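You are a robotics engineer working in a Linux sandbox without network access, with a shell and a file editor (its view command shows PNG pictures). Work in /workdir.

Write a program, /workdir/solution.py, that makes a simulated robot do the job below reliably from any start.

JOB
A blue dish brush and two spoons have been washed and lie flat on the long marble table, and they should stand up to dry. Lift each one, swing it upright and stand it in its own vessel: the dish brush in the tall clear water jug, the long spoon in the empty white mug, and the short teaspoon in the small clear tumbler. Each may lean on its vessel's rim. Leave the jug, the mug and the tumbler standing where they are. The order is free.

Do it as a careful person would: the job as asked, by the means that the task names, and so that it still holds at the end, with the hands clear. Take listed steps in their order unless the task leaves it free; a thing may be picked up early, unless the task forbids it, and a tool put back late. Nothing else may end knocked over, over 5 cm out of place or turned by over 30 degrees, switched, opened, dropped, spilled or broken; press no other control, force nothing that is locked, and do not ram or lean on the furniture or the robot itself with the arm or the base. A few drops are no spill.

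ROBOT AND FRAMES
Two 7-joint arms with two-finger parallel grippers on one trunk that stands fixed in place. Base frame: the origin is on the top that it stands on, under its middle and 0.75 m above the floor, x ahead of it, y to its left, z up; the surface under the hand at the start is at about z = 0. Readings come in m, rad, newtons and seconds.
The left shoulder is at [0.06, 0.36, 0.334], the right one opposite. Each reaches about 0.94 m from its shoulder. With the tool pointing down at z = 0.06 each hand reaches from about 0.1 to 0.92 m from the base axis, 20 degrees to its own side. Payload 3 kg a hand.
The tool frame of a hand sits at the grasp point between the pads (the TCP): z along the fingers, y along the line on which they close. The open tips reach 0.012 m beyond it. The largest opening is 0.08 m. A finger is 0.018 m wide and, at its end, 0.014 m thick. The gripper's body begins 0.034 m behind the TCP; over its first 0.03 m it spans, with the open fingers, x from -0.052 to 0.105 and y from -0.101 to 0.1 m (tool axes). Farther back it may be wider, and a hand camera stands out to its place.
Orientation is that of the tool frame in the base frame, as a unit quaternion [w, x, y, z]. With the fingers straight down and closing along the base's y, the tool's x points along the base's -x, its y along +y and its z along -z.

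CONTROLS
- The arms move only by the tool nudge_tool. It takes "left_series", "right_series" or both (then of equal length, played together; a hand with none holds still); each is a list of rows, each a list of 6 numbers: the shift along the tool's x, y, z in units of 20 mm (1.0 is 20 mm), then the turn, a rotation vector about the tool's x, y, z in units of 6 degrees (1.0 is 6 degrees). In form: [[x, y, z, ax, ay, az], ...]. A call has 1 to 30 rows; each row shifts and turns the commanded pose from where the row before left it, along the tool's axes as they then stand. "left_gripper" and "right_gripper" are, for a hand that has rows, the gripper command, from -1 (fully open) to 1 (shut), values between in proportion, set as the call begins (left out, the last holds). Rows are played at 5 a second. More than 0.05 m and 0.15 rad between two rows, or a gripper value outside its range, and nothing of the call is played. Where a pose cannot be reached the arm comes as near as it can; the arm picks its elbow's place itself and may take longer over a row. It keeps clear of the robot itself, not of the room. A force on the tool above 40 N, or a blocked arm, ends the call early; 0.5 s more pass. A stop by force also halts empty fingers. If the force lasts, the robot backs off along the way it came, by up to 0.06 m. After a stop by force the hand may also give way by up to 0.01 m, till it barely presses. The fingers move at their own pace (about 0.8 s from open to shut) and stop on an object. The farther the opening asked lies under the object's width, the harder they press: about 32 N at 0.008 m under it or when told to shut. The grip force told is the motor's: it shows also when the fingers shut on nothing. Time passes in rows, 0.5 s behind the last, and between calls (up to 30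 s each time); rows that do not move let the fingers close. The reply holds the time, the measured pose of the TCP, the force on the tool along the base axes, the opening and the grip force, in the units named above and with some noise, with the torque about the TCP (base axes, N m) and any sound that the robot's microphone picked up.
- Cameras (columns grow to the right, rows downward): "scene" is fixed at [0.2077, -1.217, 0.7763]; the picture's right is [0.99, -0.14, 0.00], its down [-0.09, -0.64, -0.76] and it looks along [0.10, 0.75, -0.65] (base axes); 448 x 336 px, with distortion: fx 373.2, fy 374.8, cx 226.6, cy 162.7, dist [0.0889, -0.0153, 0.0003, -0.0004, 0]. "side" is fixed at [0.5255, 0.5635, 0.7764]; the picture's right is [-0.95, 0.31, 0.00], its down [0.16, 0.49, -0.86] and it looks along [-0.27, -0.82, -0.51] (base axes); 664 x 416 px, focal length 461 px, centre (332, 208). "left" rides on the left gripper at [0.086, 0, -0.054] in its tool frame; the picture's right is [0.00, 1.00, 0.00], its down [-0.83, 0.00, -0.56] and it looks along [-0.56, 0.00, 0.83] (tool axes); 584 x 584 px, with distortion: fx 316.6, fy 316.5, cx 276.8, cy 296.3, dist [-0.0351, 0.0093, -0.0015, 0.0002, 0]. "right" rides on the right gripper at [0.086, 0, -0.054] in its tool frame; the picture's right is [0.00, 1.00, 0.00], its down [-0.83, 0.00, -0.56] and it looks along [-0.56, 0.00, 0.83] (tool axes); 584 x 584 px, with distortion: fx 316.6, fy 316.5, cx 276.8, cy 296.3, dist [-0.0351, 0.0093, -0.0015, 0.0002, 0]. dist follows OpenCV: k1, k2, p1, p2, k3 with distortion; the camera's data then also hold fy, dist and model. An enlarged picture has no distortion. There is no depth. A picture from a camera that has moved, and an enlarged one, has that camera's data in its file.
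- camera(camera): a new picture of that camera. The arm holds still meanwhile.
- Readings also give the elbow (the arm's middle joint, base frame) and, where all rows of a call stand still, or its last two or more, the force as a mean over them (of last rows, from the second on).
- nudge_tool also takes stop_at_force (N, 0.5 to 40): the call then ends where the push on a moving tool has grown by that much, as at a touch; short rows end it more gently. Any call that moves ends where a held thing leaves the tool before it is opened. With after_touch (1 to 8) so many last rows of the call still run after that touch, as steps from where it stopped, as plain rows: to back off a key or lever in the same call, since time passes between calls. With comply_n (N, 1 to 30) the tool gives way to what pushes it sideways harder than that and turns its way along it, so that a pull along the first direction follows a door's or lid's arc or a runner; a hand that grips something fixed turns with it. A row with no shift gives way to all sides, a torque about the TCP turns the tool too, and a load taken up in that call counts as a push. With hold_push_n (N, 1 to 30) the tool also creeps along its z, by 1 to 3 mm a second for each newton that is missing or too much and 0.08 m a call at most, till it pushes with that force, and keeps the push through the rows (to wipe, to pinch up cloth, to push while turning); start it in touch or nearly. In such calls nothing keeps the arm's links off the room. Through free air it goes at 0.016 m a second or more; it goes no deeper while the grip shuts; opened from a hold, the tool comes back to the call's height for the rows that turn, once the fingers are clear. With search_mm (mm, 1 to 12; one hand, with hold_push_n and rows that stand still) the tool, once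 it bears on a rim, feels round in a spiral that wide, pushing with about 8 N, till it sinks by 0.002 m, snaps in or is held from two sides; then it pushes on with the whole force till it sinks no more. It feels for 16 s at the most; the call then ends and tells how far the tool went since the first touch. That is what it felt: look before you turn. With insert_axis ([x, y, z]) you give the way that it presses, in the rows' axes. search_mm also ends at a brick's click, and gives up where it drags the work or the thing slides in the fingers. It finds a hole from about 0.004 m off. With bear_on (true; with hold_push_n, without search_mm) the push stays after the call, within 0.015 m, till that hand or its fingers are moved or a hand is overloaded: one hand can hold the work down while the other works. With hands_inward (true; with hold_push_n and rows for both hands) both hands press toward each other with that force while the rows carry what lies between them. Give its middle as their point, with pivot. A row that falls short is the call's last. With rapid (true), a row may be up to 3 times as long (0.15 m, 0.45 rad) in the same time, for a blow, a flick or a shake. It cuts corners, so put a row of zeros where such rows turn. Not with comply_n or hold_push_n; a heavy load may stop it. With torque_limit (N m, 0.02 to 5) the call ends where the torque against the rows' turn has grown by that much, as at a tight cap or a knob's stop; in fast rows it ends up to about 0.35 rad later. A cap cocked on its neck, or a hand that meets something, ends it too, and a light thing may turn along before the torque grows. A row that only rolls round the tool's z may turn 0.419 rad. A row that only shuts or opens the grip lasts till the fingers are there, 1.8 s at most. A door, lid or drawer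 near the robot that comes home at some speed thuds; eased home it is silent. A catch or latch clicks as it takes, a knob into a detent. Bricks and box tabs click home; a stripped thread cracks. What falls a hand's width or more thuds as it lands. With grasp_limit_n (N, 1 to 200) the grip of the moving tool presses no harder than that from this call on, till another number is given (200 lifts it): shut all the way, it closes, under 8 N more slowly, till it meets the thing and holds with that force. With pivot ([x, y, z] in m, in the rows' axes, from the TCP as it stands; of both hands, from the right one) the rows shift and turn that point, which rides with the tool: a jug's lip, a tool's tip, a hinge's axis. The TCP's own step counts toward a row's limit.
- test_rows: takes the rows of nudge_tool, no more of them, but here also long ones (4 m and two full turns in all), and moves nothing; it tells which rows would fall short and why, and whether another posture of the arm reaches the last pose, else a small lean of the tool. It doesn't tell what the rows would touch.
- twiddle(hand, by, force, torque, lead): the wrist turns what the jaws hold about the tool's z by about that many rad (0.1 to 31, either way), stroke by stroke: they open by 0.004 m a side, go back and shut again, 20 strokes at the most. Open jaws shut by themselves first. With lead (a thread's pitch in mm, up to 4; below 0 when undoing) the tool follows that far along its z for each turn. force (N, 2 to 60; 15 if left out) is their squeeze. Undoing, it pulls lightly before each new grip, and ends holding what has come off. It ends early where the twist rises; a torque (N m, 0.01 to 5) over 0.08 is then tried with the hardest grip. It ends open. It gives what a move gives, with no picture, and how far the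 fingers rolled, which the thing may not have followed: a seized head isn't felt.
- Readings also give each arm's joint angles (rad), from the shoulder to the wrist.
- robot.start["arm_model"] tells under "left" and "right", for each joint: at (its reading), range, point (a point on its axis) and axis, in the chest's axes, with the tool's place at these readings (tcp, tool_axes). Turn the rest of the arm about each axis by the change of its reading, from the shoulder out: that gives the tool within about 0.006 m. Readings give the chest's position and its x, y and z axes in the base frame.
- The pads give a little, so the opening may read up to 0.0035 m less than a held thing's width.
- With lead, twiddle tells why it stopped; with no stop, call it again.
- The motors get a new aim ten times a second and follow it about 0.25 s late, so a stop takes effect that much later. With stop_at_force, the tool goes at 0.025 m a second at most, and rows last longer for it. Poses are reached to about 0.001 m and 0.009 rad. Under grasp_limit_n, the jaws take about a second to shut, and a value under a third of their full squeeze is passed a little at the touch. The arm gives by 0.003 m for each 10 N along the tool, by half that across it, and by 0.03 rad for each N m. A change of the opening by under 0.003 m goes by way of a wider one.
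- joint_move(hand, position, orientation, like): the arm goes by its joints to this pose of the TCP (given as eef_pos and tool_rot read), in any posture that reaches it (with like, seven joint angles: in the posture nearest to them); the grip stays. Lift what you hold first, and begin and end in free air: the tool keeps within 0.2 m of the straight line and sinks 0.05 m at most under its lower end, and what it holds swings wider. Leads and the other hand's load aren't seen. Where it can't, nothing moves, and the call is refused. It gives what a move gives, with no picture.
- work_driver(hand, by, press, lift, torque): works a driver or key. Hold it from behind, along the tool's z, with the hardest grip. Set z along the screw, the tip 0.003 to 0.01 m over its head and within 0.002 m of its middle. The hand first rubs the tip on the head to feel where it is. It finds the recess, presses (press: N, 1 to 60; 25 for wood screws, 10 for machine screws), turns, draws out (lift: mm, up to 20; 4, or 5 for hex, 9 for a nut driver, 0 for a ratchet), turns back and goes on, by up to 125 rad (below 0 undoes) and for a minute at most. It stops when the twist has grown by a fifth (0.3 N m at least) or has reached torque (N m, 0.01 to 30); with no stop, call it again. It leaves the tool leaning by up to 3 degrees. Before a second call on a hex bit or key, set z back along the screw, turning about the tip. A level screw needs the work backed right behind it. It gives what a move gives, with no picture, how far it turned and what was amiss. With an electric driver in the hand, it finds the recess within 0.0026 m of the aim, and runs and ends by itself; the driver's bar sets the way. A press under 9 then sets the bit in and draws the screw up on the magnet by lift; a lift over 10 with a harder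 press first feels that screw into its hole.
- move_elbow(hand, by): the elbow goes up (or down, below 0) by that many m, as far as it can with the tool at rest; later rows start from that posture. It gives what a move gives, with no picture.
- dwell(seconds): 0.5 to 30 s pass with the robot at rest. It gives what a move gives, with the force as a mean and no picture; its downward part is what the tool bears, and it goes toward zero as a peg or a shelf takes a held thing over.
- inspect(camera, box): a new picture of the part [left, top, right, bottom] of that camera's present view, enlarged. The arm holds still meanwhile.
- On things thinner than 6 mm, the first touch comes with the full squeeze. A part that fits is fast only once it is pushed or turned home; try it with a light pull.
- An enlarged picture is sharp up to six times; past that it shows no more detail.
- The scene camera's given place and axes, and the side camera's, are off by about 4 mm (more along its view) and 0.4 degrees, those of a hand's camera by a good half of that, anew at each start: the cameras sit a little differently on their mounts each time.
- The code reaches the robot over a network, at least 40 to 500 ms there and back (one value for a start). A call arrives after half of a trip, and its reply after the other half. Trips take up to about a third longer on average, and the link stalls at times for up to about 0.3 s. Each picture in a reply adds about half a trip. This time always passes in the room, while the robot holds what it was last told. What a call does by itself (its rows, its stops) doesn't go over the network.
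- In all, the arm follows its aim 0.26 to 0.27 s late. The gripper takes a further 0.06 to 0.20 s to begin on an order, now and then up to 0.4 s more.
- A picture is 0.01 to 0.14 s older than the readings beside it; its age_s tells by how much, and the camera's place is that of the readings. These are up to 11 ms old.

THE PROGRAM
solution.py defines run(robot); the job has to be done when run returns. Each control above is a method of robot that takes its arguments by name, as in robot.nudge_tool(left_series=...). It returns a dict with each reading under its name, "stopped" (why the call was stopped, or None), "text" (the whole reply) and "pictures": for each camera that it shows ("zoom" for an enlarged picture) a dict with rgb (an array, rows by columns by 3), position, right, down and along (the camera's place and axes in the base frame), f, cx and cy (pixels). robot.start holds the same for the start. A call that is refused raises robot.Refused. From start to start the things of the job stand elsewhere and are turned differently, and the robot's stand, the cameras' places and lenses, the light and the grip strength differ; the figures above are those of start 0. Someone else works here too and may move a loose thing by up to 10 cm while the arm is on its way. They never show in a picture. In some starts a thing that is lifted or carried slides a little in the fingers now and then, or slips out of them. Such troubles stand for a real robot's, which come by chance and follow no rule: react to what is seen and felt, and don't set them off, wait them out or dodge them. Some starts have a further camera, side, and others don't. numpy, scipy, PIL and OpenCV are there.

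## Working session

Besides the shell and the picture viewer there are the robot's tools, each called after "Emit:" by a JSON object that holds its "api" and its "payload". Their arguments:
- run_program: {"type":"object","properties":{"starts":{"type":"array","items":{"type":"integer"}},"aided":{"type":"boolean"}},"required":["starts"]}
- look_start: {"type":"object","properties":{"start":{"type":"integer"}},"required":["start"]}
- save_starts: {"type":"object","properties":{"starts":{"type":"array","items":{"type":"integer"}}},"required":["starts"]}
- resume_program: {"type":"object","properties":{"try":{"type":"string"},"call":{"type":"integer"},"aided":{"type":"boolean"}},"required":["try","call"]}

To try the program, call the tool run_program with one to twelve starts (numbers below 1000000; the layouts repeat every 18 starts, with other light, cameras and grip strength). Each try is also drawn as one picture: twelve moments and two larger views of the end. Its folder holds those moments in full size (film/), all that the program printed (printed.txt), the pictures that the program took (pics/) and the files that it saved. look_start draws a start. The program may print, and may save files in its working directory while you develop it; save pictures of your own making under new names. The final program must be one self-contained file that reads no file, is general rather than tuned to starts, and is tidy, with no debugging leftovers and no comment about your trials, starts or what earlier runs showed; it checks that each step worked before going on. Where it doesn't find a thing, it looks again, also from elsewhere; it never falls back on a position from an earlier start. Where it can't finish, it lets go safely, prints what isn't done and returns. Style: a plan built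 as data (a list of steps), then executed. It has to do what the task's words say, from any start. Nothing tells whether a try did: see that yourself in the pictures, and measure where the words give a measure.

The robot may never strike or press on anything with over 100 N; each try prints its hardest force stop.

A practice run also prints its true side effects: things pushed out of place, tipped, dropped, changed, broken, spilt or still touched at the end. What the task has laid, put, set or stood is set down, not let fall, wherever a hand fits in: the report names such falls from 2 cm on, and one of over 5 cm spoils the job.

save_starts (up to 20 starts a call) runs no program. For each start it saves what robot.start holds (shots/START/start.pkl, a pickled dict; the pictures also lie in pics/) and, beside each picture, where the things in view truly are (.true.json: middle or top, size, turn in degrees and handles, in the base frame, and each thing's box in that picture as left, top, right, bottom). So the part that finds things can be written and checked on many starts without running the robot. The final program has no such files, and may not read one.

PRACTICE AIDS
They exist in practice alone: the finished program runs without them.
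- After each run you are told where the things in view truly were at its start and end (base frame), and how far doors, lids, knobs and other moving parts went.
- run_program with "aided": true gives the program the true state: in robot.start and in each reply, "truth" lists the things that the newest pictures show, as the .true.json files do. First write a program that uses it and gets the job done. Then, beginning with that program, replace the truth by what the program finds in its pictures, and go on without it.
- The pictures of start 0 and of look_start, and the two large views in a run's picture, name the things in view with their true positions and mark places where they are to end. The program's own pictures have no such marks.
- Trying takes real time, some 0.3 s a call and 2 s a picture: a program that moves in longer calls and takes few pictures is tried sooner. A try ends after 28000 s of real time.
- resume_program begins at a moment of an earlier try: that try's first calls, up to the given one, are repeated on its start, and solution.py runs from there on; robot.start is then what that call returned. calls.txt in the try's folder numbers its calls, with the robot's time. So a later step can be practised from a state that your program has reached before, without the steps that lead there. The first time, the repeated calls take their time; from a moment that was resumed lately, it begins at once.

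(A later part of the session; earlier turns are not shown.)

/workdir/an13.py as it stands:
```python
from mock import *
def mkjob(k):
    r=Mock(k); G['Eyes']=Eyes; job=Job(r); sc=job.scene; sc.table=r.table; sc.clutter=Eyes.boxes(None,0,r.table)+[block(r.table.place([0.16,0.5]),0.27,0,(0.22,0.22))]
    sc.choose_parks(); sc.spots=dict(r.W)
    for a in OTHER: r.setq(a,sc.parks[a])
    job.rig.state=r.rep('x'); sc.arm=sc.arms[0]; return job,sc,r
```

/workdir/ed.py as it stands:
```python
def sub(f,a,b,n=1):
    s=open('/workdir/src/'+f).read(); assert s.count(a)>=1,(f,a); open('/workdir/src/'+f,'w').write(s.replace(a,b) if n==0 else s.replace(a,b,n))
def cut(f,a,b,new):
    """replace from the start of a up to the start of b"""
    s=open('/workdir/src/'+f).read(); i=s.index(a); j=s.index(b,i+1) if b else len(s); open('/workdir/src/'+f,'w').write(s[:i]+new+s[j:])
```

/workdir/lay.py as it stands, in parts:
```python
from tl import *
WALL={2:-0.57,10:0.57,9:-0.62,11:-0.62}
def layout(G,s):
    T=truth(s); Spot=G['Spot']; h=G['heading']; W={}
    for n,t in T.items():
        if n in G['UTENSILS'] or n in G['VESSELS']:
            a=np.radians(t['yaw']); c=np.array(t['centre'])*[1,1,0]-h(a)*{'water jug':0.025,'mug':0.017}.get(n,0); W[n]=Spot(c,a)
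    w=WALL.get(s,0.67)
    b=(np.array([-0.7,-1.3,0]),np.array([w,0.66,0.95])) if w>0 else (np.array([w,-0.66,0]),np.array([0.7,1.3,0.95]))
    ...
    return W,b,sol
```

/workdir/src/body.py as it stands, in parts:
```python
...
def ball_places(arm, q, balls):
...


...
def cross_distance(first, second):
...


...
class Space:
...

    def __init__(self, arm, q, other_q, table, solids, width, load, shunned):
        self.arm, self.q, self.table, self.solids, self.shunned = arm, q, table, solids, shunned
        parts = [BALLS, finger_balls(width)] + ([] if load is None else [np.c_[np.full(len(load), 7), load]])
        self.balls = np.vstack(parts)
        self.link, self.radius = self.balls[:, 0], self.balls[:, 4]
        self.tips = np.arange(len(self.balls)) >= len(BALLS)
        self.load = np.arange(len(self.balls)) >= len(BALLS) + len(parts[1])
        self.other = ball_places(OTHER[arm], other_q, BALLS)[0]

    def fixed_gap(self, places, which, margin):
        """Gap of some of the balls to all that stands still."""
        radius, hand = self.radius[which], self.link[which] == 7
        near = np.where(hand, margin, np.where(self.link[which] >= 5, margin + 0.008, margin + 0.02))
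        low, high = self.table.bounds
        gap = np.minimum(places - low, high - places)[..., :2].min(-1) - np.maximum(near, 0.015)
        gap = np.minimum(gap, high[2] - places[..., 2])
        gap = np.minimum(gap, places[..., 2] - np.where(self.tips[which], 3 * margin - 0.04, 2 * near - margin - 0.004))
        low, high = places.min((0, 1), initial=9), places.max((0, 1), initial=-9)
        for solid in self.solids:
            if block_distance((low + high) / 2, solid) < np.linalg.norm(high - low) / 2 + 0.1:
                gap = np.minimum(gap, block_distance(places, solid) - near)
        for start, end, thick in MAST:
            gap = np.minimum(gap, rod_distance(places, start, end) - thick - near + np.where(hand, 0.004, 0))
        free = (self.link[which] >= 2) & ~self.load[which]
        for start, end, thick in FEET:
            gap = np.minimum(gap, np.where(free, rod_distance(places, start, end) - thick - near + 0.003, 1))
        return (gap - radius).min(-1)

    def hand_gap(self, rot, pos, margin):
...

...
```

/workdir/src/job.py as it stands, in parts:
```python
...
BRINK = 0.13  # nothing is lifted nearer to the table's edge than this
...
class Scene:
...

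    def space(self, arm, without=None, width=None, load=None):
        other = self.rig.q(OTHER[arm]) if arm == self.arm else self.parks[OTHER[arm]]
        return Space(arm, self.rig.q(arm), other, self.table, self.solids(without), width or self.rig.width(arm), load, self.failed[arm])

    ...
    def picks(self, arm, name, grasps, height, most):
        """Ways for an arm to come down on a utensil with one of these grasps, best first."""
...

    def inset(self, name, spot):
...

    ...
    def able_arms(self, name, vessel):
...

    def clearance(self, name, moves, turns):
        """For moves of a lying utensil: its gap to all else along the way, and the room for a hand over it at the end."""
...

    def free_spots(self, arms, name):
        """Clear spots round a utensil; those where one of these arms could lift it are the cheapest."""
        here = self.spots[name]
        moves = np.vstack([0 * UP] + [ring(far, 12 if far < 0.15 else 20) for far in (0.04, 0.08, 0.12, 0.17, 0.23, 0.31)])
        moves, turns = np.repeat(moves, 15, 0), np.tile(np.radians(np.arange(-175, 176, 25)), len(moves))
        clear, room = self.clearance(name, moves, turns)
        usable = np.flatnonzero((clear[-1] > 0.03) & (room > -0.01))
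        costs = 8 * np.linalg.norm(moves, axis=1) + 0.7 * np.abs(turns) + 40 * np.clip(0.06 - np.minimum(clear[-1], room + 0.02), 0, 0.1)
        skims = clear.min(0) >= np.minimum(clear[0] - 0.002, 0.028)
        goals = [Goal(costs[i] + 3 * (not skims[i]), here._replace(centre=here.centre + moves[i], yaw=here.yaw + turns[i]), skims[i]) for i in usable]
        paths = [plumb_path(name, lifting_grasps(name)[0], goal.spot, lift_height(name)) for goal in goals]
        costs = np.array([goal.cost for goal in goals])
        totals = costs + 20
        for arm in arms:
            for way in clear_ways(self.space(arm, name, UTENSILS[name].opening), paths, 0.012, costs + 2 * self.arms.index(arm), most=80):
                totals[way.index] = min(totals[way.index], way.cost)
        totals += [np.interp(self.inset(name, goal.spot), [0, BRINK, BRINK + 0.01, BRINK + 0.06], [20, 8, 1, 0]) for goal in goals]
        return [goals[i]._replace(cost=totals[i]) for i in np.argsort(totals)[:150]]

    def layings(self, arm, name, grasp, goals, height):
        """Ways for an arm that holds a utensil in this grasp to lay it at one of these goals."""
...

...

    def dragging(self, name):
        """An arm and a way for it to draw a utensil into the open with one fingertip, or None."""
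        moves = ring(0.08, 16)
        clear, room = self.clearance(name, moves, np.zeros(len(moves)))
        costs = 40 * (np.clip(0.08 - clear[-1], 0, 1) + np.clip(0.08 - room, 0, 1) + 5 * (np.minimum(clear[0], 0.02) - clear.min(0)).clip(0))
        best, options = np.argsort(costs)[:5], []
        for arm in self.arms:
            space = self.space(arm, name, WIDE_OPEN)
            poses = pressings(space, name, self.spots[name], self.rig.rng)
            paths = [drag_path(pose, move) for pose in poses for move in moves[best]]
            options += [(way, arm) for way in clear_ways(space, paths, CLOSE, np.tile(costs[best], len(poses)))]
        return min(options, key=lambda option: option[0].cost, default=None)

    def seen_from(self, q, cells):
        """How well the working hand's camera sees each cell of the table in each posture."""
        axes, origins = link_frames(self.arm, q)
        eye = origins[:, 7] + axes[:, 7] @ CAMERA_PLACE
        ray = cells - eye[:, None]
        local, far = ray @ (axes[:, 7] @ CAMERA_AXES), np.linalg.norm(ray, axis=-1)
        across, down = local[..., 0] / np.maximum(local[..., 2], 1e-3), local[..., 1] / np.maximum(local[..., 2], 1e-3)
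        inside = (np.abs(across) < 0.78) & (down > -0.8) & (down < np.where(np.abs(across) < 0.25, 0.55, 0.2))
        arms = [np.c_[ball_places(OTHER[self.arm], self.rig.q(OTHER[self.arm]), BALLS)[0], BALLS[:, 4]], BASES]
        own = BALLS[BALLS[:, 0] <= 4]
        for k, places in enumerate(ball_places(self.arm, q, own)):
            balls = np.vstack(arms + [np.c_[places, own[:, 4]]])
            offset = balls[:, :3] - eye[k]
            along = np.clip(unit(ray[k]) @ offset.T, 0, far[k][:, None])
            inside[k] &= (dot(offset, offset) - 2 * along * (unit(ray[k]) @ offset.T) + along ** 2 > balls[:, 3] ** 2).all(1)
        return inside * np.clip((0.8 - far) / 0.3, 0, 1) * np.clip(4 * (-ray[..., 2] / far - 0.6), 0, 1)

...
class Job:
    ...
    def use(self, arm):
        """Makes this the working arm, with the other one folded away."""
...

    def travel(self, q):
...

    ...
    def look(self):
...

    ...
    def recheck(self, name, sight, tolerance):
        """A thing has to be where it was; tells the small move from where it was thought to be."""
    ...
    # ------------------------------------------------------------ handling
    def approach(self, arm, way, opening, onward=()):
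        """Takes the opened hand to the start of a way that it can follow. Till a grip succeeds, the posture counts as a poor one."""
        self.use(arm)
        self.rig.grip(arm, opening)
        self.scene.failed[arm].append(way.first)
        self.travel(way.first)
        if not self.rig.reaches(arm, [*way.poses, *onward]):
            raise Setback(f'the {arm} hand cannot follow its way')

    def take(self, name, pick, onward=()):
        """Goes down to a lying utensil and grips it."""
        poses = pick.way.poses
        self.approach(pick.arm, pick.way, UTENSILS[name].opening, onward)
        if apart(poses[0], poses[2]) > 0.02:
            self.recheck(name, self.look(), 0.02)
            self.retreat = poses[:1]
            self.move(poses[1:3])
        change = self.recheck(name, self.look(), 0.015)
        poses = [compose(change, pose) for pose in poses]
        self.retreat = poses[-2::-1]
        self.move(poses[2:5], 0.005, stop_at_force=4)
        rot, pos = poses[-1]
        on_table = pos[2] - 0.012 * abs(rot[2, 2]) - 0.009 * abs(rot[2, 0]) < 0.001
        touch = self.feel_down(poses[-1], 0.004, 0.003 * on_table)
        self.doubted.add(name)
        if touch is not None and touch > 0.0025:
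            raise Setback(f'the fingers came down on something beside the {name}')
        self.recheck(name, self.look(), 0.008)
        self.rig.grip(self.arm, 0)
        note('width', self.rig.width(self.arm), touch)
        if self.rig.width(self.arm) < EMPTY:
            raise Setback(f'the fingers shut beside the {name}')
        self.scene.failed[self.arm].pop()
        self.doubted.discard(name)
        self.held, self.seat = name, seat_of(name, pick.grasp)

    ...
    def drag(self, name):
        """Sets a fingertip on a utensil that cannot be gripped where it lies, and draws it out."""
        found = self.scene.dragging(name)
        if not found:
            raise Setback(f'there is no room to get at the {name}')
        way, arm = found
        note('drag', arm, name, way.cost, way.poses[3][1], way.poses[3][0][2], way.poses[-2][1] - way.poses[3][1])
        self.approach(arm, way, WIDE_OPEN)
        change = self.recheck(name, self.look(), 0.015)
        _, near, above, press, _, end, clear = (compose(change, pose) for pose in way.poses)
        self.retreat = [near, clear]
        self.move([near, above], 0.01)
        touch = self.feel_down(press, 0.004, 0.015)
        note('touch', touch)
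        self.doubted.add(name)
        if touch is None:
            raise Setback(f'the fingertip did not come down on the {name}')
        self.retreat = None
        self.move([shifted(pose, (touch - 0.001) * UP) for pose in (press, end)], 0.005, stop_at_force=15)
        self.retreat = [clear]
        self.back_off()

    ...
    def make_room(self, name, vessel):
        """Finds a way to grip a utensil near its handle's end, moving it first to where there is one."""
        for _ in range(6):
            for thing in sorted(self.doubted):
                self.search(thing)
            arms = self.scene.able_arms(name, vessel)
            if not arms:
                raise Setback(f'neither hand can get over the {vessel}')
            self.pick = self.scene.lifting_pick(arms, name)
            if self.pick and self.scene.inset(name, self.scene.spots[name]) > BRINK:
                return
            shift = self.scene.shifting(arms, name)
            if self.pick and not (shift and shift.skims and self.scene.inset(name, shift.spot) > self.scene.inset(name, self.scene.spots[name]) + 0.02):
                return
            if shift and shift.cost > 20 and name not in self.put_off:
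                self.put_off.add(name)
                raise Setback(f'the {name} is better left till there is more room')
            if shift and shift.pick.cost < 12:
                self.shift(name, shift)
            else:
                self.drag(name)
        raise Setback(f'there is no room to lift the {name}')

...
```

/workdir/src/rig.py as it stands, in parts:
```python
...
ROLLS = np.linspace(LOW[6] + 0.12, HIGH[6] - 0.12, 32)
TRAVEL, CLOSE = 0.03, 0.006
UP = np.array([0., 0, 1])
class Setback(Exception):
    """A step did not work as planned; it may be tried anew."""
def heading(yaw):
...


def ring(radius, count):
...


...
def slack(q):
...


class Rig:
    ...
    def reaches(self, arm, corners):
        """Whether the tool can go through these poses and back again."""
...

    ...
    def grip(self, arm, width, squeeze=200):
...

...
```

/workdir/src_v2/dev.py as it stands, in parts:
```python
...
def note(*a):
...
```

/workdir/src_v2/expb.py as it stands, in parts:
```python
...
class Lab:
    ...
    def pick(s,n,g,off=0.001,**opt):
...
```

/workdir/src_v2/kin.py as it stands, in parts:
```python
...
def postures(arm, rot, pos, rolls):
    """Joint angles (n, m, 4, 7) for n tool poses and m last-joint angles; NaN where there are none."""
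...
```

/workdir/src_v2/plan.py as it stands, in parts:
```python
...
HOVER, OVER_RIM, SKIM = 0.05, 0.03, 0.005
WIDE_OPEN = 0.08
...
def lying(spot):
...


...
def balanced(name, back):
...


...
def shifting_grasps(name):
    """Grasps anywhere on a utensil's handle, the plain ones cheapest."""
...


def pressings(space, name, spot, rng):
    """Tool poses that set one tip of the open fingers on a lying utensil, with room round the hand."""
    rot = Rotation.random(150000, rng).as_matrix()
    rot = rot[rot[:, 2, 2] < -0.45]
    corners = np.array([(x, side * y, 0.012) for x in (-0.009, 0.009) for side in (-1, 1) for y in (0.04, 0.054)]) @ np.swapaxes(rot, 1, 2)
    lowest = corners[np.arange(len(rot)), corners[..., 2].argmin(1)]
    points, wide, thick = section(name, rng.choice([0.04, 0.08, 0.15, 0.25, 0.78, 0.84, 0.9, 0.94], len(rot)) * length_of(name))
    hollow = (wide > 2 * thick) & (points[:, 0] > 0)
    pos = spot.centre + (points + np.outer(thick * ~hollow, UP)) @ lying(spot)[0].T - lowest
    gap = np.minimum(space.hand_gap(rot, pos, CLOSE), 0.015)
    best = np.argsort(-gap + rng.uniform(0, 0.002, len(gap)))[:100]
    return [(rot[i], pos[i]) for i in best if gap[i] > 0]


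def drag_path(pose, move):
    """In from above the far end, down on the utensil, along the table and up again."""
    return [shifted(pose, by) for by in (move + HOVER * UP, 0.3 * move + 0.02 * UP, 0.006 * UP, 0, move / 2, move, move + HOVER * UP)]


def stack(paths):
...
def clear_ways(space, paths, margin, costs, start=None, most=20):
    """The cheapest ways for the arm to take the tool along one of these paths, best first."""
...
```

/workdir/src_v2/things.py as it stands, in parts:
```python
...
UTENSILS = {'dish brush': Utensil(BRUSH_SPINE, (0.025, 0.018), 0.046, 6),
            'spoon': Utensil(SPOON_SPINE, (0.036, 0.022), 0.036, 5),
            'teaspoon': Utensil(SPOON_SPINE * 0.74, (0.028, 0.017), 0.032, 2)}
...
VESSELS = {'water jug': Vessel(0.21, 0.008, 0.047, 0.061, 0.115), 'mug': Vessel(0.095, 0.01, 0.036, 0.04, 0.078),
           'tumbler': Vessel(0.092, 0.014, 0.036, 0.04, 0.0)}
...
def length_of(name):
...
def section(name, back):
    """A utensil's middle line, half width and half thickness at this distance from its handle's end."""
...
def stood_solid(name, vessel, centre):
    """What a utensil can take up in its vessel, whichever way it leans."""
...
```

```bash
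cd /workdir; python3 - <<'E'
from ed import *
sub('body.py',"    def __init__(self, arm, q, other_q, table, solids, width, load, shunned):\n        self.arm, self.q, self.table, self.solids, self.shunned = arm, q, table, solids, shunned\n",
 "    def __init__(self, arm, q, other_q, table, solids, width, load, shunned, daring):\n        self.arm, self.q, self.table, self.solids, self.shunned, self.daring = arm, q, table, solids, shunned, daring\n")
sub('body.py',"- thick - near + 0.003, 1))","- thick - near + 0.004 + self.daring, 1))")
cut('plan.py',"def pressings(","def drag_path",'''def pressings(space, name, spot, rot, rng):
    """Of these turns of the tool, poses that set one tip of the open fingers on a lying utensil with most room round the hand."""
    back = rng.choice([0.03, 0.06, 0.1, 0.16, 0.25, 0.78, 0.84, 0.9, 0.94], len(rot)) * length_of(name)
    corners = np.array([(x, side * y, 0.012) for x in (-0.009, 0.009) for side in (-1, 1) for y in (0.04, 0.054)])
    for spread in (0.1, 0.05, 0):
        rot, back = rot[rot[:, 2, 2] < -0.4], back[rot[:, 2, 2] < -0.4]
        tips = corners @ np.swapaxes(rot, 1, 2)
        points, wide, thick = section(name, back)
        hollow = (wide > 2 * thick) & (points[:, 0] > 0)
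        pos = spot.centre + (points + np.outer(thick * ~hollow, UP)) @ lying(spot)[0].T - tips[np.arange(len(rot)), tips[..., 2].argmin(1)]
        gap = np.minimum(space.hand_gap(rot, pos, CLOSE), 0.015)
        best = np.argsort(-gap - 0.2 * np.minimum(back, 0.015) + rng.uniform(0, 0.006, len(gap)))[:300]
        poses = [(rot[i], pos[i]) for i in best if gap[i] > 0]
        rot, back = Rotation.from_rotvec(rng.normal(0, spread, (20 * len(best), 3))).as_matrix() @ rot[np.repeat(best, 20)], back[np.repeat(best, 20)]
    return poses


''')
sub('job.py',"    def space(self, arm, without=None, width=None, load=None):","    def space(self, arm, without=None, width=None, load=None, daring=0.0):")
sub('job.py',"load, self.failed[arm])","load, self.failed[arm], daring)")
cut('job.py',"    def dragging(self, name):","    def seen_from",'''    def drags(self, arm, name, onward=False):
        """Ways for an arm to draw a utensil into the open with one fingertip, best first. Onward: from where the hand is."""
        moves, rng, aim = ring(0.09, 16), self.rig.rng, self.rig.aim[arm]
        clear, room = self.clearance(name, moves, np.zeros(len(moves)))
        costs = 40 * (np.clip(0.08 - clear[-1], 0, 1) + np.clip(0.08 - room, 0, 1) + 5 * (np.minimum(clear[0], 0.02) - clear.min(0)).clip(0))
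        best, space = np.argsort(costs)[:5], self.space(arm, name, WIDE_OPEN, daring=0.006)
        rot = Rotation.from_rotvec(rng.normal(0, 0.12, (3000, 3))).as_matrix() @ aim[0] if onward else Rotation.random(150000, rng).as_matrix()
        poses = pressings(space, name, self.spots[name], rot, rng)
        if not onward:
            poses = [way.poses[0] for way in clear_ways(space, [[pose] for pose in poses], CLOSE, np.zeros(len(poses)), most=50)]
        paths = [[aim] * onward + drag_path(pose, move)[onward:] for pose in poses[::1 + 4 * onward] for move in moves[best]]
        return clear_ways(space, paths, CLOSE, np.resize(costs[best], len(paths)), space.q if onward else None, 40)

''')
cut('job.py',"    def approach(self","    def take(",'''    def approach(self, arm, way, opening):
        """Takes the opened hand to the start of a way. Till a grip succeeds, the posture counts as a poor one."""
        self.use(arm)
        self.rig.grip(arm, opening)
        self.scene.failed[arm].append(way.first)
        self.travel(way.first)

''')
sub('job.py',"""        self.approach(pick.arm, pick.way, UTENSILS[name].opening, onward)
""","""        self.approach(pick.arm, pick.way, UTENSILS[name].opening)
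        if not self.rig.reaches(self.arm, [*poses, *onward]):
            raise Setback(f'the {self.arm} hand cannot follow its way')
""")
cut('job.py',"        found = self.scene.dragging(name)","        self.retreat = [near, clear]","""        options = [(way, arm) for arm in self.scene.arms for way in self.scene.drags(arm, name)]
        if not options:
            raise Setback(f'there is no room to get at the {name}')
        way, arm = min(options, key=lambda option: option[0].cost)
        self.approach(arm, way, WIDE_OPEN)
        self.recheck(name, self.look(), 0.015)
        way = next((way for way in self.scene.drags(arm, name, onward=True) if self.rig.reaches(arm, way.poses[1:])), None)
        if way is None:
            raise Setback(f'the {arm} hand cannot get at the {name}')
        note('drag', arm, name, way.cost, way.poses[3][1], way.poses[3][0][2], way.poses[-2][1] - way.poses[3][1])
        _, near, above, press, _, end, clear = way.poses
""")
E
(timeout 500 python3 mock.py -v 1 > /tmp/m0.txt 2>&1 & timeout 500 python3 mock.py -v 2 > /tmp/m1.txt 2>&1; wait); grep -v '\] --' /tmp/m0.txt /tmp/m1.txt -h| cut -c1-200 | head -70
```

```text
[0 11s] SETBACK there is no room to get at the teaspoon
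[0 20s] shift left spoon (0.12, 0.076, -0.0, -1.0, 0.0) skim Spot(centre=array([ 0.125, -0.131,  0.   ]), yaw=np.float64(3.717551306747922)) 7.5582
[0 21s] width 0.01 None
[0 23s] lift right spoon (0.0, 0.036, 0.785, 1.0, 0.0) 1.5898
[0 24s] width 0.01 None
[0 25s] place 1.0028
[0 28s] floor -0.0003
[0 35s] shift right dish brush (0.37, 0.099, -0.175, -1.0, 0.0) skim Spot(centre=array([ 0.181, -0.628,  0.   ]), yaw=np.float64(-2.4609142453120048)) 9.1387
[0 36s] width 0.01 None
[0 38s] lift right dish brush (0.0, 0.025, 0.785, 1.0, 0.0) 2.9505
[0 38s] width 0.01 None
[0 39s] place 2.2969
[0 40s] floor -0.0003
[0 51s] drag left teaspoon 7.0731 [ 0.103 -0.221  0.019] [ 0.847  0.016 -0.531] [0.   0.09 0.  ]
[0 51s] touch 0.004
[0 58s] shift left teaspoon (3.7, 0.018, 0.349, 1.0, 0.419) skim Spot(centre=array([ 0.158, -0.127,  0.   ]), yaw=np.float64(-2.6354471705114375)) 12.1432
[0 58s] width 0.01 None
[0 60s] lift right teaspoon (0.0, 0.028, 0.785, 1.0, 0.0) 2.4537
[0 60s] width 0.01 None
[0 61s] place 2.0736
[0 65s] floor -0.0003
1 done 3 {'j': 104, 'c': 39, 'n': 89} 65s  [] 
[0 12s] SETBACK there is no room to get at the teaspoon
[0 21s] shift left spoon (0.77, 0.057, -0.175, -1.0, 0.0) skim Spot(centre=array([0.014, 0.138, 0.   ]), yaw=np.float64(-0.03490658503988653)) 19.945
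[0 22s] width 0.01 None
[0 35s] lift left spoon (0.0, 0.036, 0.785, 1.0, 0.0) 3.2146
[0 37s] width 0.01 None
[0 39s] place 1.287
[0 40s] floor -0.0003
[0 49s] SETBACK the dish brush is better left till there is more room
[0 57s] SETBACK there is no room to get at the teaspoon
[0 66s] shift right dish brush (0.77, 0.074, 0.175, -1.0, 0.0) skim Spot(centre=array([-0.155,  0.286,  0.   ]), yaw=np.float64(1.6406094968746698)) 25.0599
[0 70s] width 0.01 None
[0 77s] shift right dish brush (0.77, 0.074, 0.175, -1.0, 0.0) skim Spot(centre=array([-0.19 ,  0.306,  0.   ]), yaw=np.float64(1.6406094968746792)) 23.6685
[0 78s] width 0.01 None
[0 86s] shift right dish brush (0.77, 0.074, 0.175, -1.0, 0.0) skim Spot(centre=array([-0.155,  0.286,  0.   ]), yaw=np.float64(1.64060949687479)) 24.1681
[0 86s] width 0.01 None
[0 95s] shift right dish brush (0.77, 0.074, 0.175, -1.0, 0.0) skim Spot(centre=array([-0.19 ,  0.306,  0.   ]), yaw=np.float64(1.6406094968747993)) 23.6685
[0 96s] width 0.01 None
[0 104s] shift right dish brush (0.77, 0.074, 0.175, -1.0, 0.0) skim Spot(centre=array([-0.155,  0.286,  0.   ]), yaw=np.float64(1.6406094968749099)) 24.1681
[0 104s] width 0.01 None
[0 115s] shift right dish brush (0.77, 0.074, 0.175, -1.0, 0.0) skim Spot(centre=array([-0.19 ,  0.306,  0.   ]), yaw=np.float64(1.6406094968749196)) 23.6685
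[0 115s] width 0.01 None
[0 115s] SETBACK there is no room to lift the dish brush
[0 126s] SETBACK there is no room to get at the teaspoon
[0 137s] shift right dish brush (0.77, 0.074, 0.175, -1.0, 0.0) skim Spot(centre=array([-0.155,  0.286,  0.   ]), yaw=np.float64(1.6406094968750304)) 24.1681
[0 137s] width 0.01 None
[0 147s] shift right dish brush (0.77, 0.074, 0.175, -1.0, 0.0) skim Spot(centre=array([-0.19 ,  0.306,  0.   ]), yaw=np.float64(1.64060949687504)) 23.6685
[0 147s] width 0.01 None
[0 158s] shift right dish brush (0.77, 0.074, 0.175, -1.0, 0.0) skim Spot(centre=array([-0.155,  0.286,  0.   ]), yaw=np.float64(1.6406094968751503)) 24.1681
[0 158s] width 0.01 None
[0 169s] shift right dish brush (0.77, 0.074, 0.175, -1.0, 0.0) skim Spot(centre=array([-0.19 ,  0.306,  0.   ]), yaw=np.float64(1.64060949687516)) 23.6685
[0 169s] width 0.01 None
[0 179s] shift right dish brush (0.77, 0.074, 0.175, -1.0, 0.0) skim Spot(centre=array([-0.155,  0.286,  0.   ]), yaw=np.float64(1.6406094968752702)) 24.1681
[0 179s] width 0.01 None
[0 189s] shift right dish brush (0.77, 0.074, 0.175, -1.0, 0.0) skim Spot(centre=array([-0.19 ,  0.306,  0.   ]), yaw=np.float64(1.6406094968752796)) 23.6685
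[0 189s] width 0.01 None
[0 189s] SETBACK there is no room to lift the dish brush
[0 198s] SETBACK there is no room to get at the teaspoon
[0 207s] shift right dish brush (0.77, 0.074, 0.175, -1.0, 0.0) skim Spot(centre=array([-0.155,  0.286,  0.   ]), yaw=np.float64(1.6406094968753897)) 24.1681
[0 207s] width 0.01 None
[0 217s] shift right dish brush (0.77, 0.074, 0.175, -1.0, 0.0) skim Spot(centre=array([-0.19 ,  0.306,  0.   ]), yaw=np.float64(1.640609496875399)) 23.6685
[0 217s] width 0.01 None
[0 226s] shift right dish brush (0.77, 0.074, 0.175, -1.0, 0.0) skim Spot(centre=array([-0.155,  0.286,  0.   ]), yaw=np.float64(1.6406094968755096)) 24.1681
[0 226s] width 0.01 None
[0 235s] shift right dish brush (0.77, 0.074, 0.175, -1.0, 0.0) skim Spot(centre=array([-0.19 ,  0.306,  0.   ]), yaw=np.float64(1.6406094968755194)) 23.6685
[0 235s] width 0.01 None
[0 243s] shift right dish brush (0.77, 0.074, 0.175, -1.0, 0.0) skim Spot(centre=array([-0.155,  0.286,  0.   ]), yaw=np.float64(1.6406094968756302)) 24.1681
[0 243s] width 0.01 None
[0 252s] shift right dish brush (0.77, 0.074, 0.175, -1.0, 0.0) skim Spot(centre=array([-0.19 ,  0.306,  0.   ]), yaw=np.float64(1.6406094968756397)) 23.6685
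```

```bash
cd /workdir; python3 draw.py 2 1 6 9 10 11 12 15 7
```

```text
(no output)
```

View /tmp/a.png

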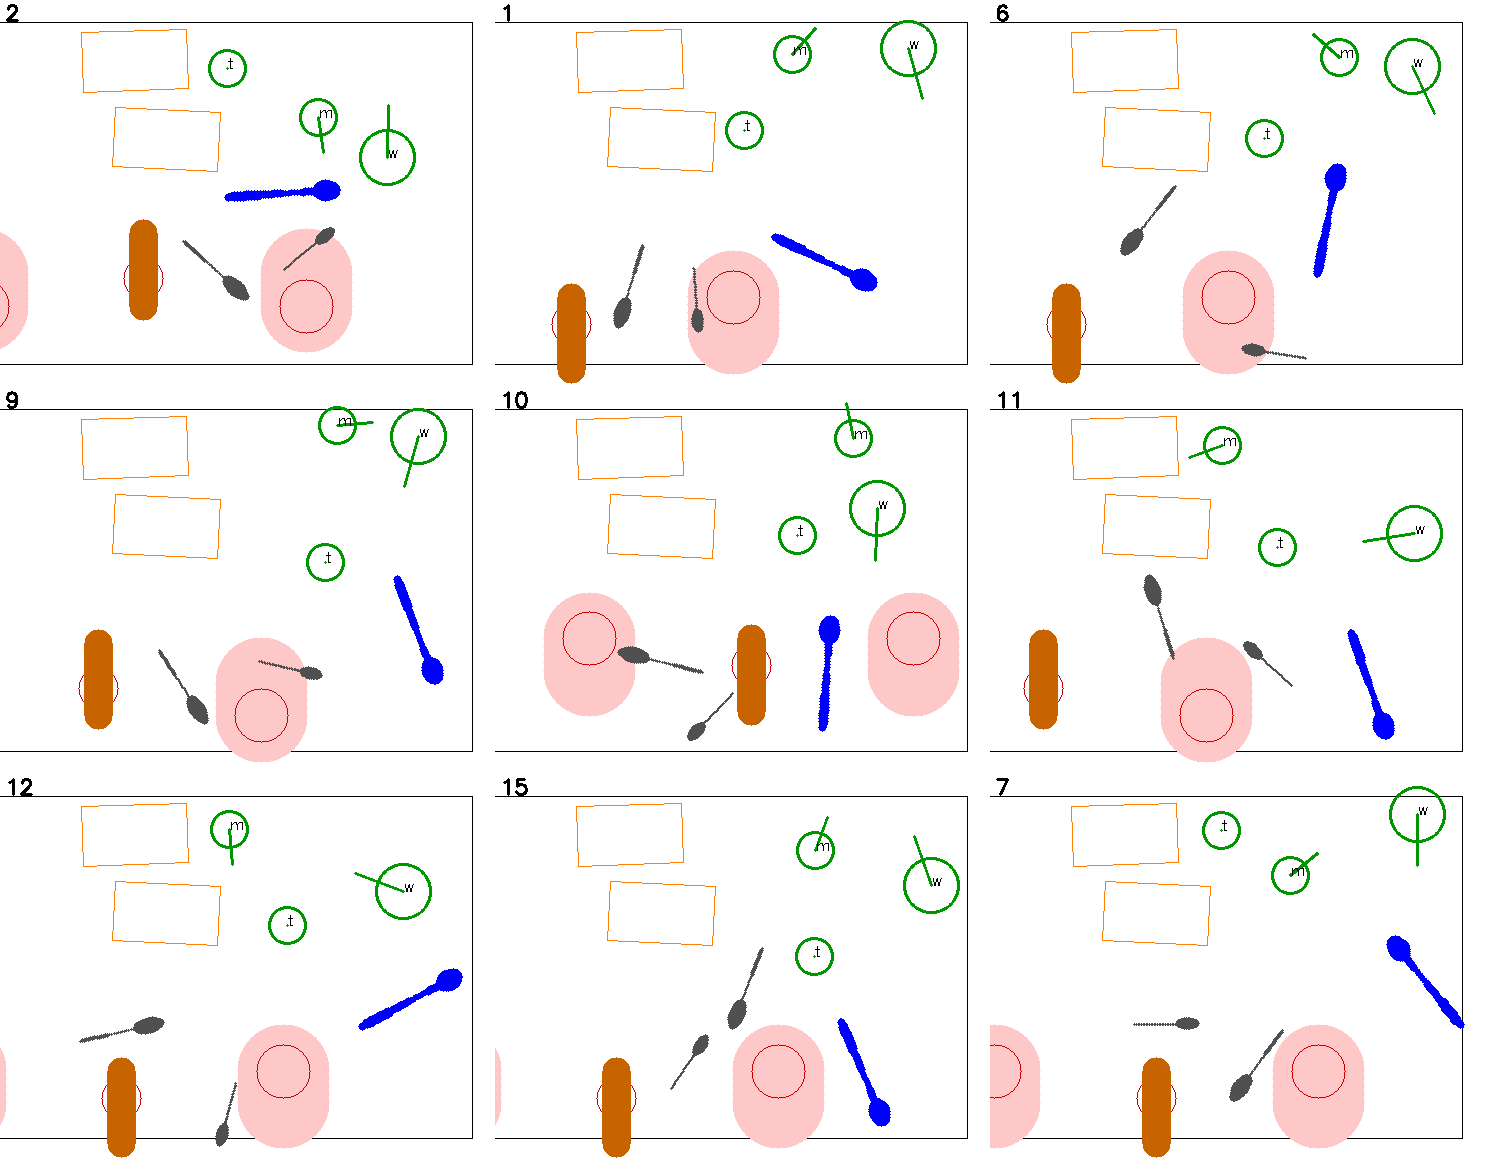

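```bash
cd /workdir; cat > an28.py <<'E'
from an13 import *
job,sc,r=mkjob(2); name='dish brush'; del sc.spots['spoon']; sc.stood['spoon']=stood_solid('spoon',VESSELS['mug'],sc.spots['mug'].centre)
print(sc.spots[name],sc.arms,sc.table.centre); arms=sc.able_arms(name,'water jug'); print(arms)
goals=sc.free_spots(arms,name)
for g in goals[:14]: print('%.1f'%g.cost,g.spot.centre,round(np.degrees(g.spot.yaw)),g.skims,'%.3f'%sc.inset(name,g.spot))
for arm in sc.arms:
    P=sc.picks(arm,name,shifting_grasps(name),HOVER,120); print(arm,len(P))
    for p in P[:8]: print('  %.1f'%p.cost,np.round(p.grasp,2),p.way.first)
E
python3 an28.py
```

```text
Spot(centre=array([-0.19 ,  0.306,  0.   ]), yaw=np.float64(1.6406094968746698)) ['left', 'right'] [-0.19  0.03  0.  ]
['left']
9.1 [-0.137  0.468  0.   ] 244 False 0.184
9.4 [-0.19   0.476  0.   ] 244 False 0.176
10.3 [-0.119  0.525  0.   ] 219 False 0.151
16.9 [-0.119  0.525  0.   ] 244 False 0.127
18.2 [-0.008  0.557  0.   ] 219 False 0.119
19.2 [-0.008  0.557  0.   ] 194 False 0.114
20.0 [-0.19   0.306  0.   ] 94 True 0.337
20.3 [-0.17   0.271  0.   ] 94 True 0.354
20.3 [-0.17   0.341  0.   ] 94 True 0.303
20.4 [-0.19   0.266  0.   ] 94 True 0.374
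20.6 [-0.15   0.306  0.   ] 119 True 0.298
20.6 [-0.155  0.286  0.   ] 119 True 0.303
20.6 [-0.21   0.341  0.   ] 69 True 0.308
20.6 [-0.155  0.326  0.   ] 119 True 0.303
left 63
  3.9 [0.77 0.07 0.17 1.   0.  ] [-1.315 -0.47  -2.217  2.568  2.581 -0.398 -1.405]
  3.9 [ 0.77  0.07  0.17 -1.    0.  ] [-1.249 -0.442 -2.309  2.551  2.7   -0.384  1.602]
  4.0 [0.94 0.1  0.58 1.   0.  ] [-2.059  0.763 -1.422  2.843  1.413  1.341  0.01 ]
  4.4 [ 2.02  0.12  0.58  1.   -0.21] [-2.353 -1.219 -1.911  2.847 -1.15   1.025  1.602]
  4.6 [ 1.94  0.1   0.58  1.   -0.21] [-2.427 -1.365 -1.908  2.805 -1.216  1.185  1.602]
  4.8 [1.2  0.03 0.   1.   0.  ] [ 2.205  0.337  0.538  2.561  2.597 -0.333 -1.405]
  4.9 [ 1.45  0.03 -0.17 -1.    0.  ] [ 0.365 -0.377  2.212  2.621 -2.54  -0.253  0.541]
  4.9 [ 1.17  0.05 -0.17 -1.    0.  ] [ 0.412 -0.365  2.249  2.622 -2.639 -0.249  0.718]
right 97
  2.1 [ 0.77  0.07  0.17 -1.    0.  ] [-0.275 -1.11   2.118  1.783  1.227  0.824 -0.343]
  2.2 [ 0.52  0.07 -0.   -1.    0.  ] [-0.509 -0.951  2.347  1.687  0.85   0.884 -0.166]
  2.3 [ 0.92  0.05 -0.   -1.    0.  ] [-0.477 -0.882  2.369  1.795  0.826  0.823 -0.166]
  2.4 [ 1.17  0.05 -0.17 -1.    0.  ] [-0.484 -0.995  2.272  1.636  0.866  1.13  -0.166]
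  2.6 [ 1.2   0.03 -0.   -1.    0.  ] [-0.452 -0.838  2.377  1.866  0.816  0.784 -0.166]
  2.7 [ 1.37  0.1   0.17 -1.   -0.21] [-0.448 -1.012  2.299  1.697  0.945  0.719  0.01 ]
  2.7 [ 1.45  0.03 -0.17 -1.    0.  ] [-0.458 -0.944  2.288  1.716  0.844  1.085 -0.166]
  2.7 [ 1.17  0.05  0.17 -1.    0.  ] [-0.256 -1.012  2.175  1.882  1.173  0.735 -0.343]
```

```bash
cd /workdir; cat >> an28.py <<'E'
print('---')
good=[g for g in goals if g.cost<19]
for arm in sc.arms:
    P=[p for p in sc.picks(arm,name,[g for g in shifting_grasps(name) if balanced(name,g.back)],HOVER,120)]; print(arm,len(P)); seen=set()
    for p in P:
        key=(p.grasp.back,p.grasp.tilt,p.grasp.side)
        if key in seen: continue
        seen.add(key); w=sc.layings(arm,name,p.grasp,good,1.5*HOVER)
        print('  %.1f'%p.cost,np.round(p.grasp,2),[(round(x.cost,1),int(x.index)) for x in w])
E
python3 an28.py | sed -n '/---/,$p' | sed 's/np.float64//' | head -40
```

```text
---
left 6
  4.0 [0.94 0.1  0.58 1.   0.  ] [((19.6), 3)]
  4.4 [ 2.02  0.12  0.58  1.   -0.21] []
  5.1 [ 2.62  0.1   0.35  1.   -0.42] []
  7.4 [ 2.37  0.1  -0.17  1.   -0.42] [((21.5), 4)]
right 17
  2.7 [ 1.37  0.1   0.17 -1.   -0.21] []
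  2.8 [ 0.62  0.1   0.35 -1.    0.  ] []
  3.2 [ 1.37  0.1   0.17  1.   -0.21] []
  3.2 [ 1.12  0.1  -0.   -1.   -0.21] []
  3.6 [ 1.7   0.12  0.35 -1.   -0.21] []
  3.9 [ 1.12  0.1   0.    1.   -0.21] []
  3.9 [ 1.45  0.12  0.17 -1.   -0.21] []
  4.1 [0.62 0.1  0.35 1.   0.  ] []
  4.1 [ 1.7   0.12  0.35  1.   -0.21] []
  4.5 [ 2.37  0.1  -0.17 -1.   -0.42] []
  4.5 [ 1.45  0.12  0.17  1.   -0.21] []
```

```bash
cd /workdir; python3 - <<'E'
from ed import *
sub('job.py',"        totals = costs + 20\n","        totals = np.full(len(goals), np.inf)\n")
sub('job.py',"""        totals += [np.interp(self.inset(name, goal.spot), [0, BRINK, BRINK + 0.01, BRINK + 0.06], [20, 8, 1, 0]) for goal in goals]
""","""        brink = np.array([np.interp(self.inset(name, goal.spot), [0, BRINK, BRINK + 0.01, BRINK + 0.06], [16, 6, 1, 0]) for goal in goals])
        places = np.c_[8 * moves, 0.7 * heading(turns)][usable]
        onward = (2 * cross_distance(places, places) + totals - costs + brink).min(1, initial=20)
        totals = np.where(np.isfinite(totals), totals, 25 + 0.5 * costs + onward) + brink
""")
sub('job.py',"shift.cost > 20 and","shift.cost > 24 and")
E
(timeout 400 python3 mock.py -v 2 > /tmp/m1.txt 2>&1 & timeout 400 python3 mock.py 6 9 10 12 > /tmp/m0.txt 2>&1;  wait); grep -v '\] --' /tmp/m0.txt /tmp/m1.txt -h| grep -v -E 'width|place|floor' | cut -c1-300 | head -40
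```

```text
6 done 3 {'j': 74, 'c': 36, 'n': 81} 42s right teaspoon (1.77, 0.042, 0.873, 1.0, 0.0) skim  | left spoon (0.2, 0.091, -0.0, -1.0, 0.0) skim  | right brush (0.45, 0.119, 0.175, -1.0, 0.0) skim  [] 
9 done 3 {'j': 75, 'c': 42, 'n': 98} 80s left teaspoon 7.435 [0.014 0.506 0.034] [ 0.81 -0.24 | left teaspoon (1.77, 0.078, -0.873, -1.0, 0.0) skim  | left teaspoon (1.17, 0.028, 0.175, -1.0, 0.0) skim  | left spoon (1.345, 0.057, 0.576, 1.0, 0.0) skim  | left brush (0.7, 0.119, 0.349, 1.0, 0.0) ski
10 done 3 {'j': 111, 'c': 42, 'n': 101} 120s right brush (2.605, 0.015, 0.785, 1.0, 0.0) skim  | left teaspoon (0.52, 0.078, 0.0, 1.0, 0.0) HIGH  | left teaspoon (1.245, 0.056, 0.785, 1.0, 0.0) skim  | left spoon (1.45, 0.025, -0.175, -1.0, 0.0) skim  | left spoon (2.045, 0.038, 0.785, 1.0, 0.0) ski
12 done 3 {'j': 98, 'c': 39, 'n': 93} 69s right spoon (1.73, 0.011, 0.175, 1.0, 0.0) skim  | right brush (0.37, 0.099, 0.175, -1.0, 0.0) skim  | right teaspoon (3.77, 0.078, -0.873, -1.0, -0.419) H | left teaspoon (0.77, 0.042, 0.175, 1.0, 0.0) skim  ['SETBACK the teaspoon is better left till there 
[0 10s] SETBACK there is no room to get at the teaspoon
[0 18s] shift left spoon (0.77, 0.057, -0.175, -1.0, 0.0) skim Spot(centre=array([0.014, 0.138, 0.   ]), yaw=np.float64(-0.03490658503988653)) 17.6412
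[0 30s] lift left spoon (0.0, 0.036, 0.785, 1.0, 0.0) 3.2146
[0 43s] SETBACK the dish brush is better left till there is more room
[0 52s] SETBACK there is no room to get at the teaspoon
[0 61s] shift left dish brush (0.945, 0.099, 0.576, 1.0, 0.0) HIGH Spot(centre=array([-0.119,  0.525,  0.   ]), yaw=np.float64(4.258603374866164)) 27.4545
[0 76s] shift left dish brush (1.645, 0.074, 0.785, 1.0, 0.0) skim Spot(centre=array([-0.154,  0.505,  0.   ]), yaw=np.float64(-2.024581932313423)) 6.3808
[0 78s] lift left dish brush (0.0, 0.025, 0.785, 1.0, 0.0) 1.0978
[0 92s] SETBACK there is no room to get at the teaspoon
[0 104s] SETBACK there is no room to get at the teaspoon
[0 114s] SETBACK there is no room to get at the teaspoon
[0 125s] SETBACK there is no room to get at the teaspoon
[0 136s] SETBACK there is no room to get at the teaspoon
[0 147s] SETBACK there is no room to get at the teaspoon
[0 157s] SETBACK there is no room to get at the teaspoon
NOT DONE teaspoon
2 done 2 {'j': 77, 'c': 29, 'n': 73} 157s  [] 
```

```bash
cd /workdir; cat > an29.py <<'E'
from an13 import *
job,sc,r=mkjob(2); name='teaspoon'
for n,v in (('spoon','mug'),('dish brush','water jug')): del sc.spots[n]; sc.stood[n]=stood_solid(n,VESSELS[v],sc.spots[v].centre)
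arm='left'; rng=np.random.default_rng(0); space=sc.space(arm,name,0.08,daring=0.006)
poses=pressings(space,name,sc.spots[name],Rotation.random(150000,rng).as_matrix(),rng); print(len(poses))
rot,pos=stack([[p] for p in poses]); rot,pos=rot[:,0],pos[:,0]
q=postures(arm,rot,pos,np.linspace(ROLLS[0],ROLLS[-1],100)).reshape(len(rot),-1,7)
for sl in (0.05,0.1,0.16):
    i,j=np.nonzero(slack(q)>sl); Q=q[i,j]; g=np.concatenate([space.gap(Q[a:a+500],CLOSE) for a in range(0,len(Q),500)]); print(sl,len(set(i)),len(set(i[g>0])),g.max())
print(rot[::30,:,2], rot[::30,2])
# what limits
for b in np.argsort(-g)[:5]:
    P=ball_places(arm,Q[b],space.balls)[0]; r_=space.radius; L=space.link
    out=[]
    for f,s,keep in [(L<=1,L>=5,.03),((L>=2)&(L<=4),L==7,.012)]:
        d=cross_distance(P[f],P[s])-r_[f,None]-r_[s]; out.append(d.min()-keep)
    d=np.array([space.fixed_gap(P[None,[k]],np.arange(len(L))==k,CLOSE)[0] if L[k]>=1 else 9 for k in range(len(L))])
    print(g[b].round(4),Q[b],np.round(out,3),d.min().round(3),space.balls[d.argmin()],P[d.argmin()])
E
python3 an29.py | sed 's/np.float64//' | head -50
```

```text
300
0.05 300 0 -0.023655447552766495
0.1 300 0 -0.023655447552766495
0.16 300 0 -0.023655447552766606
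[[ 0.776 -0.401 -0.487]
 [ 0.75  -0.393 -0.531]
 [ 0.727 -0.375 -0.575]
 [ 0.778  0.01  -0.629]
 [ 0.76  -0.368 -0.536]
 [ 0.804 -0.312 -0.506]
 [ 0.594 -0.642 -0.484]
 [ 0.804 -0.146 -0.576]
 [ 0.441 -0.674 -0.593]
 [ 0.507 -0.599 -0.62 ]] [[ 0.822 -0.294 -0.487]
 [ 0.825 -0.194 -0.531]
 [ 0.817 -0.051 -0.575]
 [-0.552  0.547 -0.629]
 [ 0.834  0.131 -0.536]
 [ 0.831 -0.23  -0.506]
 [ 0.799  0.356 -0.484]
 [-0.592  0.564 -0.576]
 [-0.598 -0.54  -0.593]
 [-0.593 -0.514 -0.62 ]]
-0.0237 [-0.947  0.902 -1.045  2.858  0.559  0.911 -3.361] [0.066 0.034] -0.024 [ 5.     0.088 -0.012  0.     0.05 ] [-0.17   0.545  0.164]
-0.0237 [ 2.233 -0.961  2.095  2.85   0.632  0.948 -3.416] [0.068 0.032] -0.024 [ 5.     0.088 -0.012  0.     0.05 ] [-0.17   0.545  0.164]
-0.0237 [ 2.194 -0.902  2.096  2.858  0.559  0.911 -3.361] [0.066 0.034] -0.024 [ 5.     0.088 -0.012  0.     0.05 ] [-0.17   0.545  0.164]
-0.0237 [-0.869  1.024 -1.047  2.841  0.704  0.991 -3.472] [0.07  0.031] -0.024 [ 5.     0.088 -0.012  0.     0.05 ] [-0.17   0.545  0.164]
-0.0237 [ 2.273 -1.024  2.094  2.841  0.704  0.991 -3.472] [0.07  0.031] -0.024 [ 5.     0.088 -0.012  0.     0.05 ] [-0.17   0.545  0.164]
```

```bash
cd /workdir; python3 - <<'E'
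from ed import *
sub('plan.py',"gap = np.minimum(space.hand_gap(rot, pos, CLOSE), 0.015)\n        best = np.argsort(-gap - 0.2 * np.minimum(back, 0.015) + rng.uniform(0, 0.006, len(gap)))[:300]",
"gap = space.hand_gap(rot, pos, CLOSE)\n        best = np.argsort(-(gap > 0).astype(float) - np.minimum(gap, 0.015) + rng.uniform(0, 0.06 * (gap > 0), len(gap)))[:300]")
sub('plan.py',"with most room round the hand","with room round the hand")
E
python3 an29.py | sed 's/np.float64//' | grep -v '^ *\[' | head -20
(timeout 400 python3 mock.py -v 2 > /tmp/m1.txt 2>&1 & timeout 400 python3 mock.py -v 1 > /tmp/m0.txt 2>&1;  wait); grep -v '\] --' /tmp/m0.txt /tmp/m1.txt -h| grep -v -E 'width|place|floor' | cut -c1-200 | head -40
```

```text
300
0.05 300 2 0.0021103087987220104
0.1 300 2 0.0018638597230551182
0.16 298 1 0.0006310904727668057
0.0006 [-1.714  0.345 -0.648  2.867 -0.563  0.886 -2.585] [0.089 0.034] 0.001 [ 6.    -0.013 -0.072  0.086  0.025] [-0.201  0.47   0.148]
0.0006 [ 1.428 -0.345  2.493  2.867 -0.563  0.886 -2.585] [0.091 0.034] 0.001 [ 6.    -0.013 -0.072  0.086  0.025] [-0.201  0.47   0.148]
0.0006 [-0.808  1.016 -0.998  2.859  0.637  0.922 -3.472] [0.065 0.031] 0.001 [ 6.    -0.013 -0.072  0.086  0.025] [-0.201  0.47   0.148]
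0.0006 [-0.848  0.96  -0.999  2.867  0.563  0.886 -3.416] [0.064 0.032] 0.001 [ 6.    -0.013 -0.072  0.086  0.025] [-0.201  0.47   0.148]
0.0006 [ 1.562 -0.382  2.391  2.874 -0.489  0.856 -2.641] [0.082 0.034] 0.001 [ 6.    -0.013 -0.072  0.086  0.025] [-0.201  0.47   0.148]
[0 11s] SETBACK there is no room to get at the teaspoon
[0 19s] shift left spoon (0.12, 0.076, -0.0, -1.0, 0.0) skim Spot(centre=array([ 0.125, -0.131,  0.   ]), yaw=np.float64(3.717551306747922)) 7.5582
[0 22s] lift right spoon (0.0, 0.036, 0.785, 1.0, 0.0) 1.5898
[0 33s] shift right dish brush (0.37, 0.099, -0.175, -1.0, 0.0) skim Spot(centre=array([ 0.181, -0.628,  0.   ]), yaw=np.float64(-2.4609142453120048)) 9.1387
[0 35s] lift right dish brush (0.0, 0.025, 0.785, 1.0, 0.0) 2.9505
[0 49s] drag left teaspoon 7.0703 [ 0.103 -0.221  0.018] [ 0.849  0.01  -0.529] [0.   0.09 0.  ]
[0 49s] touch 0.004
[0 55s] shift left teaspoon (3.305, 0.008, 0.576, 1.0, 0.209) skim Spot(centre=array([ 0.123, -0.147,  0.   ]), yaw=np.float64(-2.6354471705114375)) 12.2243
[0 57s] lift right teaspoon (0.0, 0.028, 0.785, 1.0, 0.0) 2.6997
1 done 3 {'j': 97, 'c': 39, 'n': 89} 61s  [] 
[0 12s] SETBACK there is no room to get at the teaspoon
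[0 21s] shift left spoon (0.77, 0.057, -0.175, -1.0, 0.0) skim Spot(centre=array([0.014, 0.138, 0.   ]), yaw=np.float64(-0.03490658503988653)) 17.6412
[0 35s] lift left spoon (0.0, 0.036, 0.785, 1.0, 0.0) 3.2146
[0 49s] SETBACK the dish brush is better left till there is more room
[0 58s] SETBACK there is no room to get at the teaspoon
[0 66s] shift left dish brush (0.945, 0.099, 0.576, 1.0, 0.0) HIGH Spot(centre=array([-0.119,  0.525,  0.   ]), yaw=np.float64(4.258603374866164)) 27.4545
[0 75s] SETBACK there is no clear way for the left arm
[0 95s] SETBACK there is no room to get at the teaspoon
[0 99s] shift left dish brush (1.645, 0.074, 0.785, 1.0, 0.0) skim Spot(centre=array([-0.154,  0.505,  0.   ]), yaw=np.float64(-2.024581932313423)) 6.8977
[0 100s] lift left dish brush (0.0, 0.025, 0.785, 1.0, 0.0) 1.0978
[0 112s] SETBACK there is no room to get at the teaspoon
[0 121s] SETBACK there is no room to get at the teaspoon
[0 129s] SETBACK there is no room to get at the teaspoon
[0 137s] SETBACK there is no room to get at the teaspoon
[0 145s] SETBACK there is no room to get at the teaspoon
[0 152s] SETBACK there is no room to get at the teaspoon
NOT DONE teaspoon
2 done 2 {'j': 88, 'c': 30, 'n': 74} 152s  [] 
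```

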